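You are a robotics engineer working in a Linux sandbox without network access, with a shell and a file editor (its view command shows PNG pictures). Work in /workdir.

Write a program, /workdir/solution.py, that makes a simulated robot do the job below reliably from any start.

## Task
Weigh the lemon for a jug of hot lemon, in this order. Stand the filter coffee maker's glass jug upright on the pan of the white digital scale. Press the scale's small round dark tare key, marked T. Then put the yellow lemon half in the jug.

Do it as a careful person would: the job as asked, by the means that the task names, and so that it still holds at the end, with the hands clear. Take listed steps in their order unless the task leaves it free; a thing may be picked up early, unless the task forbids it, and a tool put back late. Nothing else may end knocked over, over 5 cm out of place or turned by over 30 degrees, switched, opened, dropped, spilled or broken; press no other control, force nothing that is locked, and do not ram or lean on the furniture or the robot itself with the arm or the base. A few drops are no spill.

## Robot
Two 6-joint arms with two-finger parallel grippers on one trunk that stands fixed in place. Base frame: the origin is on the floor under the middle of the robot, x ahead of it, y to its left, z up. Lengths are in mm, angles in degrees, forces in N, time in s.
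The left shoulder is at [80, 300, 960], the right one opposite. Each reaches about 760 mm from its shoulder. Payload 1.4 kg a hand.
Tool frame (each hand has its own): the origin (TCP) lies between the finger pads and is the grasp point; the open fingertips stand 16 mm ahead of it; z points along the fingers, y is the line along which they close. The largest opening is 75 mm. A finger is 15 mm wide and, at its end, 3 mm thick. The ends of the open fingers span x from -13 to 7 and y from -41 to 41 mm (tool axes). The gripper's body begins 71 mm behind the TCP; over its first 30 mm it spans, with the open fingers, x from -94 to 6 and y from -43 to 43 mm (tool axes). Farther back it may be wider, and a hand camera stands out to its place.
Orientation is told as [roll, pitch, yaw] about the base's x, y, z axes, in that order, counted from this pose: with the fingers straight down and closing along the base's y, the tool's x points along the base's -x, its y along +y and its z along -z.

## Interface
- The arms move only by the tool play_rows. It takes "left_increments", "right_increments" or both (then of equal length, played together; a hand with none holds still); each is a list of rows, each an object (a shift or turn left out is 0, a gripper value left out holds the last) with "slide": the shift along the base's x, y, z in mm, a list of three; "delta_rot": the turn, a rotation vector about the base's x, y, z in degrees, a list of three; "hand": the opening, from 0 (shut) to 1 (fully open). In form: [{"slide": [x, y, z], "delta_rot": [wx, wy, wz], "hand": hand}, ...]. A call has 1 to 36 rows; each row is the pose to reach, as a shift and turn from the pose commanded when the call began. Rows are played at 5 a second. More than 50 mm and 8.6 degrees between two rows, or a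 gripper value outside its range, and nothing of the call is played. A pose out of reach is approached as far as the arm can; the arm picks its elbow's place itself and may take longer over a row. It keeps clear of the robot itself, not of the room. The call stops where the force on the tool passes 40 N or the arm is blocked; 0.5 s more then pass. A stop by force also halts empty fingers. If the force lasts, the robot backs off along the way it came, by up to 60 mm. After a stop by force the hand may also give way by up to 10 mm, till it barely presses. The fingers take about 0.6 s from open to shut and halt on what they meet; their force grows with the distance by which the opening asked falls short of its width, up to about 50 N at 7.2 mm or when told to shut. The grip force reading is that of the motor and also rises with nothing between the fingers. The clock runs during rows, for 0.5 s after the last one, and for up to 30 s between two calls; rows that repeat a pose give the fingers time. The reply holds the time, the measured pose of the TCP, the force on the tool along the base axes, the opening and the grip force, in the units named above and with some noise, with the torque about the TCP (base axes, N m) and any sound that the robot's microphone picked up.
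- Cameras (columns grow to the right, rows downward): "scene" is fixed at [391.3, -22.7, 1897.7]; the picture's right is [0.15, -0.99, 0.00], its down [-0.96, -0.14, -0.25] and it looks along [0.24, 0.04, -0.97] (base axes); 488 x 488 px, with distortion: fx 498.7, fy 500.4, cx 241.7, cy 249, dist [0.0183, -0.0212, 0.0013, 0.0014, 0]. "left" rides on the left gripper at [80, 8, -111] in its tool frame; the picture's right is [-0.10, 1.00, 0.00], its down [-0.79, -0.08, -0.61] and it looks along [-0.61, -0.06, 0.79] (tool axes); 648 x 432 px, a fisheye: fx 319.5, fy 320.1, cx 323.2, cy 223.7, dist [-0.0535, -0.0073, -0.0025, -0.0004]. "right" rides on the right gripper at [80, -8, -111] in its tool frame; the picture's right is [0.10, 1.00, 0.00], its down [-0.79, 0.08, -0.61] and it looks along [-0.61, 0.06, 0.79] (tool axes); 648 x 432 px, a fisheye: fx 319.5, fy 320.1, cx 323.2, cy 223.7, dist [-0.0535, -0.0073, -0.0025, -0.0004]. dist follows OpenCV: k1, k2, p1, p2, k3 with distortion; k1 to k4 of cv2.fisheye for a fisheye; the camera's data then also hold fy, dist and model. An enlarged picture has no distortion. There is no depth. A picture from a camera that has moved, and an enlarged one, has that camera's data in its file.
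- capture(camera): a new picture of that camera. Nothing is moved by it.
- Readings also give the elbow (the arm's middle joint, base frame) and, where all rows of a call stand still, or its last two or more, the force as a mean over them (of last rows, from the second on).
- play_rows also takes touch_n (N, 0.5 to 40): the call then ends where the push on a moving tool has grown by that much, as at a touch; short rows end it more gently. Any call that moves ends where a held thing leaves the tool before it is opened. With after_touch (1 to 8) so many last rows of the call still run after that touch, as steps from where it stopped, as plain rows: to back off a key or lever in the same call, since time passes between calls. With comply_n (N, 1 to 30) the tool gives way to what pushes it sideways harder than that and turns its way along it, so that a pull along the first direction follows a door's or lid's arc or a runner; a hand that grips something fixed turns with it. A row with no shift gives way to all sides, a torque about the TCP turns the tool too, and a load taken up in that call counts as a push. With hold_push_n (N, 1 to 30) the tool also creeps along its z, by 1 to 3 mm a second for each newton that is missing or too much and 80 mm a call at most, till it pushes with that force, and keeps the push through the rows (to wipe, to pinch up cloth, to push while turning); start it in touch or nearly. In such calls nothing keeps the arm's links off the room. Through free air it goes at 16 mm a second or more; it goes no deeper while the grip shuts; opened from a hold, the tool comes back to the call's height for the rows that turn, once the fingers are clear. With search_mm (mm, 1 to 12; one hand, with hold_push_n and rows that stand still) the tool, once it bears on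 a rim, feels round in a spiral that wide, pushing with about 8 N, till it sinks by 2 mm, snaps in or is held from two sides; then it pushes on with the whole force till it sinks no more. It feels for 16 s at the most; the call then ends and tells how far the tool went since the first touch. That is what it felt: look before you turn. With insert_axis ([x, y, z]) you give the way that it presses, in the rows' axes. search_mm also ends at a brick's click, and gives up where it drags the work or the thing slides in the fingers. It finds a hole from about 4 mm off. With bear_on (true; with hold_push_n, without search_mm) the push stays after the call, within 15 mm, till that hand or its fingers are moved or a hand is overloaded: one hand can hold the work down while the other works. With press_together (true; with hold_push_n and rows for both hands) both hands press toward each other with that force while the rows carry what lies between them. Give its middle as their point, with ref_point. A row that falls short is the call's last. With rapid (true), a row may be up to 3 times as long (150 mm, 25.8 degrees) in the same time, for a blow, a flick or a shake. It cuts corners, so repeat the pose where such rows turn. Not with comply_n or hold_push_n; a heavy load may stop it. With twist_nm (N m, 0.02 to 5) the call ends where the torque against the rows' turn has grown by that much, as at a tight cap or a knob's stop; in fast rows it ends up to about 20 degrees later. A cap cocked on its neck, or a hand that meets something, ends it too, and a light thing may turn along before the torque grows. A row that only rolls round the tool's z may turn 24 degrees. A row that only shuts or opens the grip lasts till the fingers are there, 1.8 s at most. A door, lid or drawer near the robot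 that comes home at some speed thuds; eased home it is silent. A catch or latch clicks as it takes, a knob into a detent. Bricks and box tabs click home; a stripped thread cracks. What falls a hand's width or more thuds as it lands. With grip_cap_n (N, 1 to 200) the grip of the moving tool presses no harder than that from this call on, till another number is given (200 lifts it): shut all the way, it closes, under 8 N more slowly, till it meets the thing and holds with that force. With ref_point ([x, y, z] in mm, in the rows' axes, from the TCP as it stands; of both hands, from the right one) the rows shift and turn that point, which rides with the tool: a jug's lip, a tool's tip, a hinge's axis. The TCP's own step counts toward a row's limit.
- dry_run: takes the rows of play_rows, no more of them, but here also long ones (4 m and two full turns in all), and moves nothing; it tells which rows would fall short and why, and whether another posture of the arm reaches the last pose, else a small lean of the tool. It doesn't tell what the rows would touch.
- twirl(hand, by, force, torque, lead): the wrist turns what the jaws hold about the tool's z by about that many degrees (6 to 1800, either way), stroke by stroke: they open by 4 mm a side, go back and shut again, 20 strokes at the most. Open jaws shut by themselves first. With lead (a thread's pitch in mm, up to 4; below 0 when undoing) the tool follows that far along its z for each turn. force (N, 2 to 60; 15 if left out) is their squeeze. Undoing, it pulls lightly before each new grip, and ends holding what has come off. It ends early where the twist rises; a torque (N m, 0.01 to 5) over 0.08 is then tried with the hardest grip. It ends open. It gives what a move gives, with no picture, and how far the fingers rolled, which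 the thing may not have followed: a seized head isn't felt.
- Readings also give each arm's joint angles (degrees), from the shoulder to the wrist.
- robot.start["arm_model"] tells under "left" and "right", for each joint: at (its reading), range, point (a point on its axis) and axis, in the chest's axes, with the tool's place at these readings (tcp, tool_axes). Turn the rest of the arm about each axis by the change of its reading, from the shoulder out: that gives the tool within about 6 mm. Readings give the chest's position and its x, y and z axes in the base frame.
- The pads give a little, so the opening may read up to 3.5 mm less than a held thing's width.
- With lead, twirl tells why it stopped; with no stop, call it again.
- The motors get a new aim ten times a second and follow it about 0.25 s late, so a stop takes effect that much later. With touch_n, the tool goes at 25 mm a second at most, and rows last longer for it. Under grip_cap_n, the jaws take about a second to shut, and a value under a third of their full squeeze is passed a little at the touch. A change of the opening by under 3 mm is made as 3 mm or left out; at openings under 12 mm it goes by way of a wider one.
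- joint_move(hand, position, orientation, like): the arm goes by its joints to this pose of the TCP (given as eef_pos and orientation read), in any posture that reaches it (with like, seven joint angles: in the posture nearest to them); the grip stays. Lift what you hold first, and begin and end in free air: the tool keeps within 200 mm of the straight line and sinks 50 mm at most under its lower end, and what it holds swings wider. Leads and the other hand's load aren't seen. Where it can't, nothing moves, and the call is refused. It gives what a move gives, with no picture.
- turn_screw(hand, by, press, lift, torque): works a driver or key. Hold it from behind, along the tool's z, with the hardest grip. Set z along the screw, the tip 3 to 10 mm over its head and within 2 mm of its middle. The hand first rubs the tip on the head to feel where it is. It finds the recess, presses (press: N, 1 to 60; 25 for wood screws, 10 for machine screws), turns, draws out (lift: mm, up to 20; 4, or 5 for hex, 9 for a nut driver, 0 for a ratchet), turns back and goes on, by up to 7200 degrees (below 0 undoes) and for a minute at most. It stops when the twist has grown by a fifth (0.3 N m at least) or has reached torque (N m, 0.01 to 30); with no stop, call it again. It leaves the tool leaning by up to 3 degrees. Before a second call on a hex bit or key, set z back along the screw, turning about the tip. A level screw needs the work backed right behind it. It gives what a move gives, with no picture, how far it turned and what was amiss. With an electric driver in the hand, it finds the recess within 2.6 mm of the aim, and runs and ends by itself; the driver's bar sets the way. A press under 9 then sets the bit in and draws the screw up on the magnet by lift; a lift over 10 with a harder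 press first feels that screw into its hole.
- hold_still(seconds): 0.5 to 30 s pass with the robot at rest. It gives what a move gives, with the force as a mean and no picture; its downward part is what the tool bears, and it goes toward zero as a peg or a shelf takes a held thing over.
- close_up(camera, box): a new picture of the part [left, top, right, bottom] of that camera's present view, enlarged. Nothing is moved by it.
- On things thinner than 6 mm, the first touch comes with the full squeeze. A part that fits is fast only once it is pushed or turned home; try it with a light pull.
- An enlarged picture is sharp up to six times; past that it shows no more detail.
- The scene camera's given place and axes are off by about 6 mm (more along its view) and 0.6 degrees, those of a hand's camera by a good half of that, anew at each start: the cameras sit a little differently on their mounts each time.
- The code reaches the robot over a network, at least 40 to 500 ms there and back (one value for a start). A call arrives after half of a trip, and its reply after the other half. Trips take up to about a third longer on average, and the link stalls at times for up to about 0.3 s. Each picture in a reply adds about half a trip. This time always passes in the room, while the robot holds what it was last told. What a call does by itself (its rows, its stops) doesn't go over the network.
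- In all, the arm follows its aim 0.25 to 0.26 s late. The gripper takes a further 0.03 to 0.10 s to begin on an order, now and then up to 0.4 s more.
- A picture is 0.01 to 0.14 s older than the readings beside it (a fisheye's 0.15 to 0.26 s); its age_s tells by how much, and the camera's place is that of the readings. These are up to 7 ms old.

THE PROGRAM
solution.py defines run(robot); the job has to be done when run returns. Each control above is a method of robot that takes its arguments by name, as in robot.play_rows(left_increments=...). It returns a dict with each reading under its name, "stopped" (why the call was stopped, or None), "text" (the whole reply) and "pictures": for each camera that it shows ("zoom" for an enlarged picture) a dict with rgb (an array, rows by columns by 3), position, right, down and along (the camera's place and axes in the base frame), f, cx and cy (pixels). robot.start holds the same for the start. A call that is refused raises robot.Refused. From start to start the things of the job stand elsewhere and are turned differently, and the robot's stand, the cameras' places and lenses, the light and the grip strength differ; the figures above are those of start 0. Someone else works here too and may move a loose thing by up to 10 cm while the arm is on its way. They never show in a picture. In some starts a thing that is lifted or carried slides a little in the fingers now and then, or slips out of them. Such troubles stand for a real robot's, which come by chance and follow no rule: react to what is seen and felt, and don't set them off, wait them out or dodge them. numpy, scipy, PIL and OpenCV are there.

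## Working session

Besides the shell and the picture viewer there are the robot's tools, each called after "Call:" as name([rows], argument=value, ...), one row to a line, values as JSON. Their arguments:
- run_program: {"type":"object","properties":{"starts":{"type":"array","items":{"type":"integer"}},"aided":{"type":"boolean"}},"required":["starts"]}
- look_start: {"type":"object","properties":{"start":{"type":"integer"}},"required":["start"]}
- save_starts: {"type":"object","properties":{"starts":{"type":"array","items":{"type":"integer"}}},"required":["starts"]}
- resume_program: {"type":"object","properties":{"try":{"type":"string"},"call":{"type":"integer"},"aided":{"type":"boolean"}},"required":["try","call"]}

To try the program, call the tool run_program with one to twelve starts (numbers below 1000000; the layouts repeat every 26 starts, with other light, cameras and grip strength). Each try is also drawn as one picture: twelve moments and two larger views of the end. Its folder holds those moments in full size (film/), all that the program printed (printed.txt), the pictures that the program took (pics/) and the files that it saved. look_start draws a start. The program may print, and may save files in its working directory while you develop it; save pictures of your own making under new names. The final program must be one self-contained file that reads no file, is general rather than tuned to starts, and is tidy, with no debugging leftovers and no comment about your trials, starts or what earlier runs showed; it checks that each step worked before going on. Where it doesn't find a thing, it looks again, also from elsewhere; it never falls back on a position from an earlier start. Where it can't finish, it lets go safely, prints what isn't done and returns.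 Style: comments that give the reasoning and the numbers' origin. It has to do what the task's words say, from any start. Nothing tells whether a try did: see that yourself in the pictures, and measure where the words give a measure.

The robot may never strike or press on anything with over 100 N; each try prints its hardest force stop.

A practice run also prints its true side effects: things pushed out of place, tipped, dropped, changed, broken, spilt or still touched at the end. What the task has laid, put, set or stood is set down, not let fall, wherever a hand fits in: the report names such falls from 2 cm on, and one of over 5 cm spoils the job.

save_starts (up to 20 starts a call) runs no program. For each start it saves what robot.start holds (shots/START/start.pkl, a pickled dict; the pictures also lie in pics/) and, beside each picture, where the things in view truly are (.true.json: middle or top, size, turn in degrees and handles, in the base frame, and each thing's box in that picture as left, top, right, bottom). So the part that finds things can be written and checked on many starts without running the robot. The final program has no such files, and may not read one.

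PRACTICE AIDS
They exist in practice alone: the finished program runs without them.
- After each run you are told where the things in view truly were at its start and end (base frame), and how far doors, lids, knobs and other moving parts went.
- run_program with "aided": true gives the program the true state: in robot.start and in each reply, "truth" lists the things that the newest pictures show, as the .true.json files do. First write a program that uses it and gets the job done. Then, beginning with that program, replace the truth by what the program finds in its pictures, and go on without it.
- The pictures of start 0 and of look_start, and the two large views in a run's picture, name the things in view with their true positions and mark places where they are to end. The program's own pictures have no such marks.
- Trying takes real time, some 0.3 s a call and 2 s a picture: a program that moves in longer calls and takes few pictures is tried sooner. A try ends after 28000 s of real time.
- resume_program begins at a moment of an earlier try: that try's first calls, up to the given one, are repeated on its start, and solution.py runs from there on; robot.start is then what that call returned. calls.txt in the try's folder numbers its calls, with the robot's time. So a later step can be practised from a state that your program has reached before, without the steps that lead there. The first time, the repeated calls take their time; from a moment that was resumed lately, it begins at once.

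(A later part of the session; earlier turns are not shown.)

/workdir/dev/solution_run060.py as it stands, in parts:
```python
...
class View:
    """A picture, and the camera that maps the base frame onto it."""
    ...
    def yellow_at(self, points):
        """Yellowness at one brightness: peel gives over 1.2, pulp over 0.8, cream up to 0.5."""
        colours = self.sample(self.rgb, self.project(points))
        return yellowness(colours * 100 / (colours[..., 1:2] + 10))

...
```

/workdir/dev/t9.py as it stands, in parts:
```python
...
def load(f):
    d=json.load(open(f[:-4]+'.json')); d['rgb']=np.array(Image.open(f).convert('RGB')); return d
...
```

View /workdir/dev/a.png

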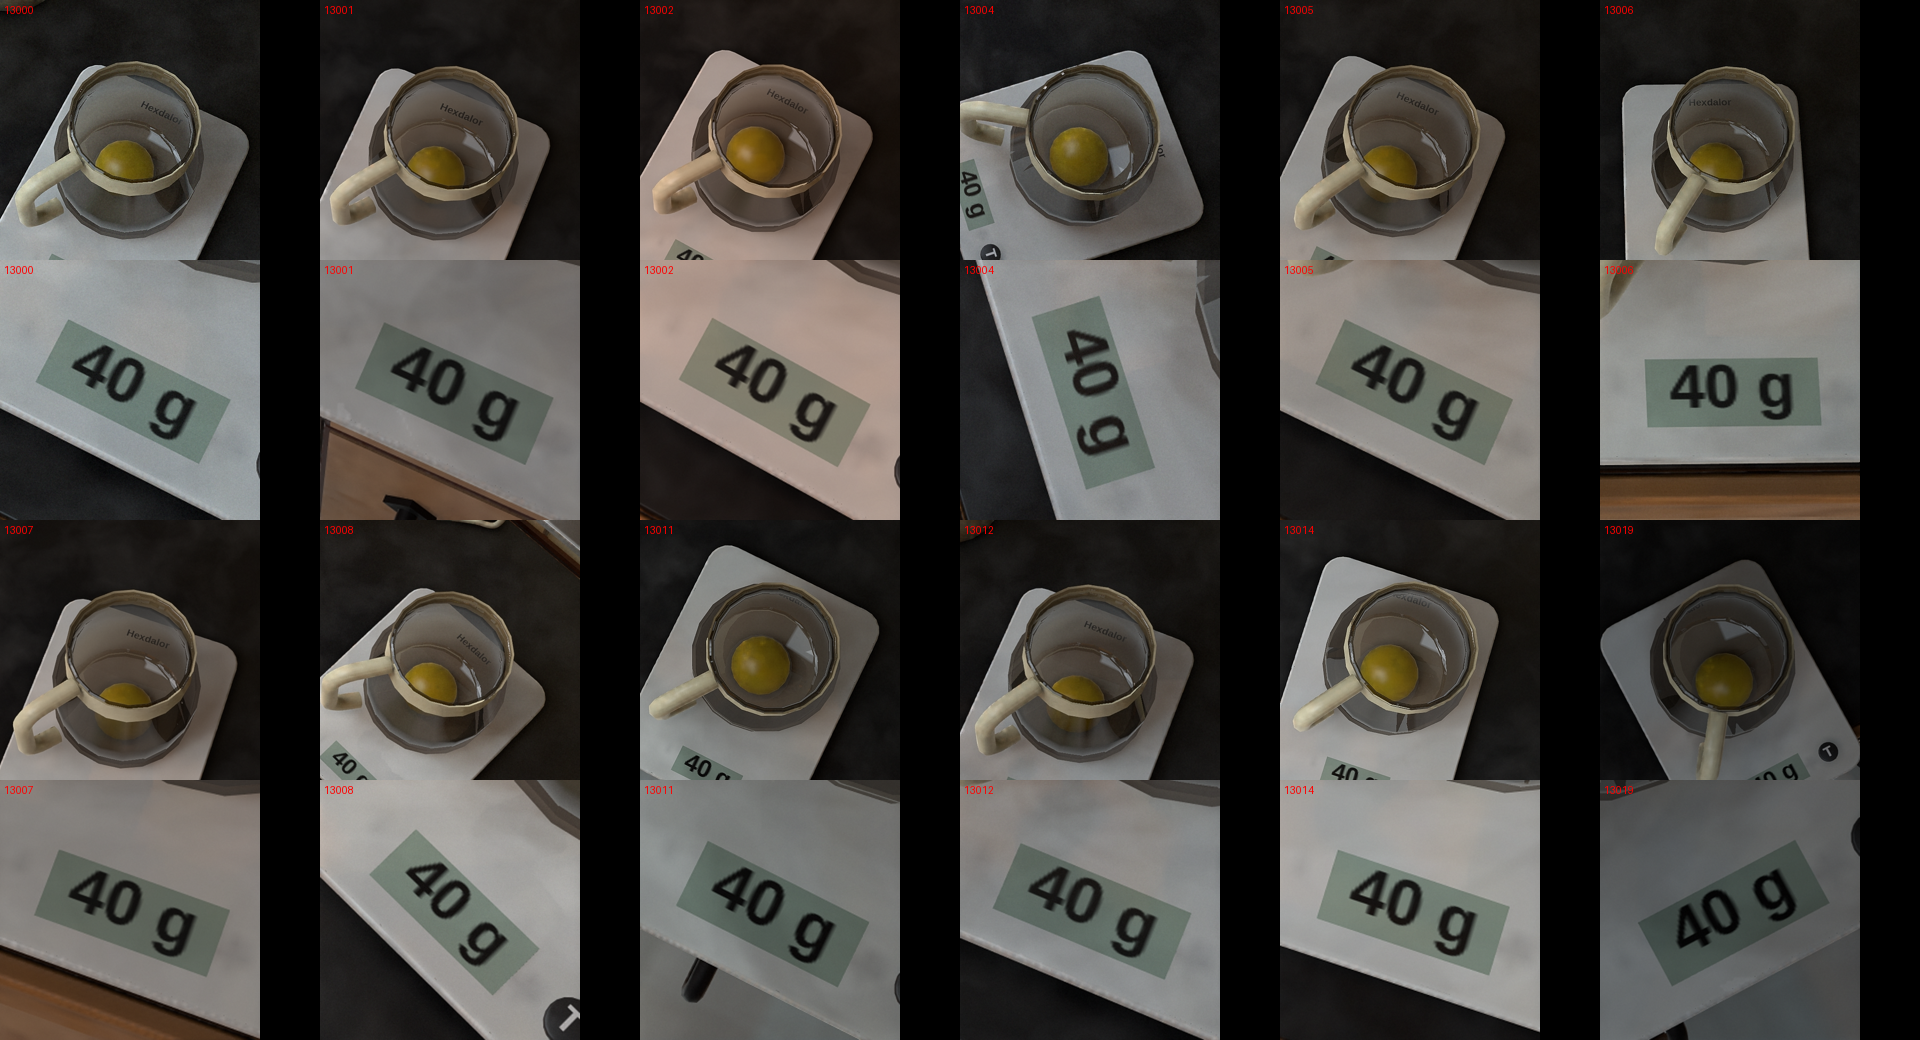

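View /workdir/runs/060_start13014/film.png

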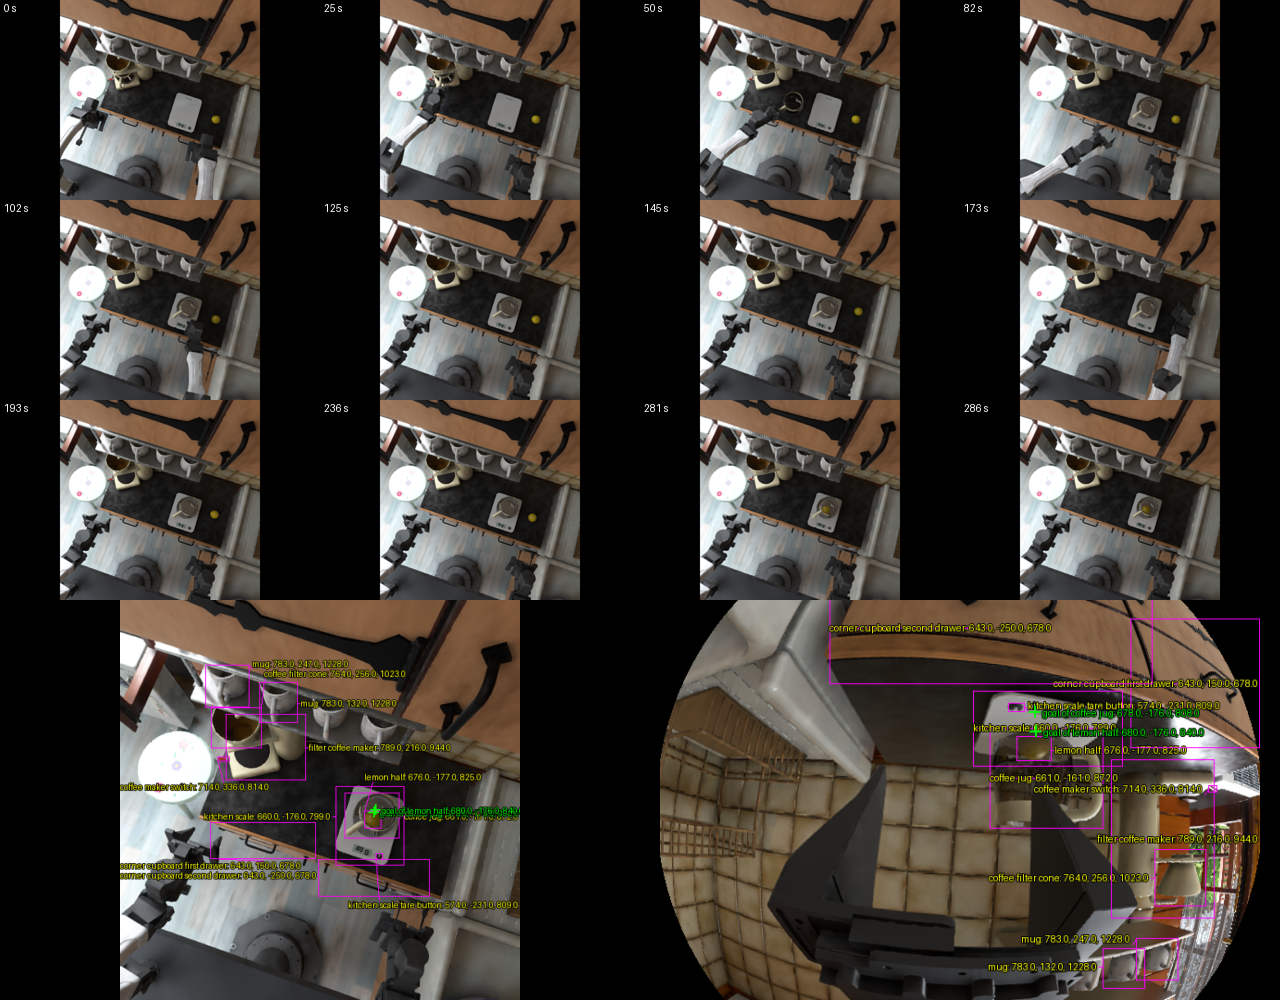

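```bash
cd /workdir; python3 - <<'EOF'
import glob, json, numpy as np, cv2
from PIL import Image
from solution import *
for n in 13000,13002,13004,13007,13008,13012,13014:
    out=[]
    for f in sorted(glob.glob(f'runs/060_start{n}/pics/*_scene.png')):
        d=json.load(open(f[:-3]+'json')); d['rgb']=np.array(Image.open(f).convert('RGB')); v=View(d)
        x,y=np.meshgrid(np.arange(480,860,2.),np.arange(-560,0,2.)); P=np.dstack([x,y,0*x+803])
        m=(v.yellow_at(P)>1.1).astype(np.uint8); k,l,st,c=cv2.connectedComponentsWithStats(m)
        if k>1:
            i=1+st[1:,4].argmax(); p=(int(480+2*c[i,0]),int(-560+2*c[i,1]))
            if st[i,4]>60 and (not out or np.hypot(*np.subtract(p,out[-1][1]))>5): out.append((f[-13:-10],p))
    print(n,out)
EOF
cmp solution.py dev/solution_run060.py && cmp solution.py runs/060_start13000/solution.py && echo "tested file is the final file"; python -m pyflakes solution.py; grep -nE "open\(|pickle|truth|import " solution.py; grep -niE "start [0-9]|trial|debug|earlier run|todo" solution.py; sed -n 1,30p solution.py
```

```text
13000 [('000', (699, -308)), ('099', (622, -336)), ('136', (683, -50))]
13002 [('000', (634, -364)), ('150', (684, -132))]
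13004 [('000', (695, -196)), ('106', (632, -199)), ('143', (686, -43))]
13007 [('000', (643, -450)), ('101', (713, -421)), ('138', (652, -151))]
13008 [('000', (556, -241)), ('101', (505, -199)), ('138', (710, -96))]
13012 [('000', (706, -188)), ('102', (724, -235)), ('139', (639, -40))]
13014 [('000', (651, -371)), ('104', (705, -374)), ('134', (679, -354)), ('164', (655, -347)), ('200', (655, -178))]
tested file is the final file
20:from collections import namedtuple
21:from itertools import product
23:import cv2
24:import numpy as np
25:from scipy.optimize import lsq_linear
26:from scipy.spatial.distance import cdist
27:from scipy.spatial.transform import Rotation
"""Weigh a lemon: stand the glass jug on the scale, press the tare key, put the lemon half in.

Seeing. The scale, the jug and the lemon are each described by the outline that they show from
a given eye. That outline is searched for among a picture's edges and then fitted to them, which
gives the thing's place and attitude from one picture.

Moving. The joints are soft and their readings are some degrees off. So commands allow for
friction and load, the hand's true tilt is taken from the room's lines, and every fine move goes
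by a fresh picture from the hand that makes it. Around the lemon, the hand takes only ways on
which it keeps clear of the jug.

Checking. The display tells whether each step has worked: three digits with the jug on the pan
("300 g"), one after the tare key ("0 g") and two with the lemon in the jug ("40 g"). Pictures
tell whether the jug is still on the pan and the lemon inside it. After a setback the hands put
down what they hold, go to rest, and the step begins again with a new look.

Lengths are in mm, angles in degrees and forces in N; places are in the base frame unless said.
"""

from collections import namedtuple
from itertools import product

import cv2
import numpy as np
from scipy.optimize import lsq_linear
from scipy.spatial.distance import cdist
from scipy.spatial.transform import Rotation

UP = np.array([0.0, 0.0, 1.0])
FINGERS_DOWN = np.diag([-1.0, 1.0, -1.0])  # tool axes at orientation [0, 0, 0]
python3.13: No module named pyflakes
```

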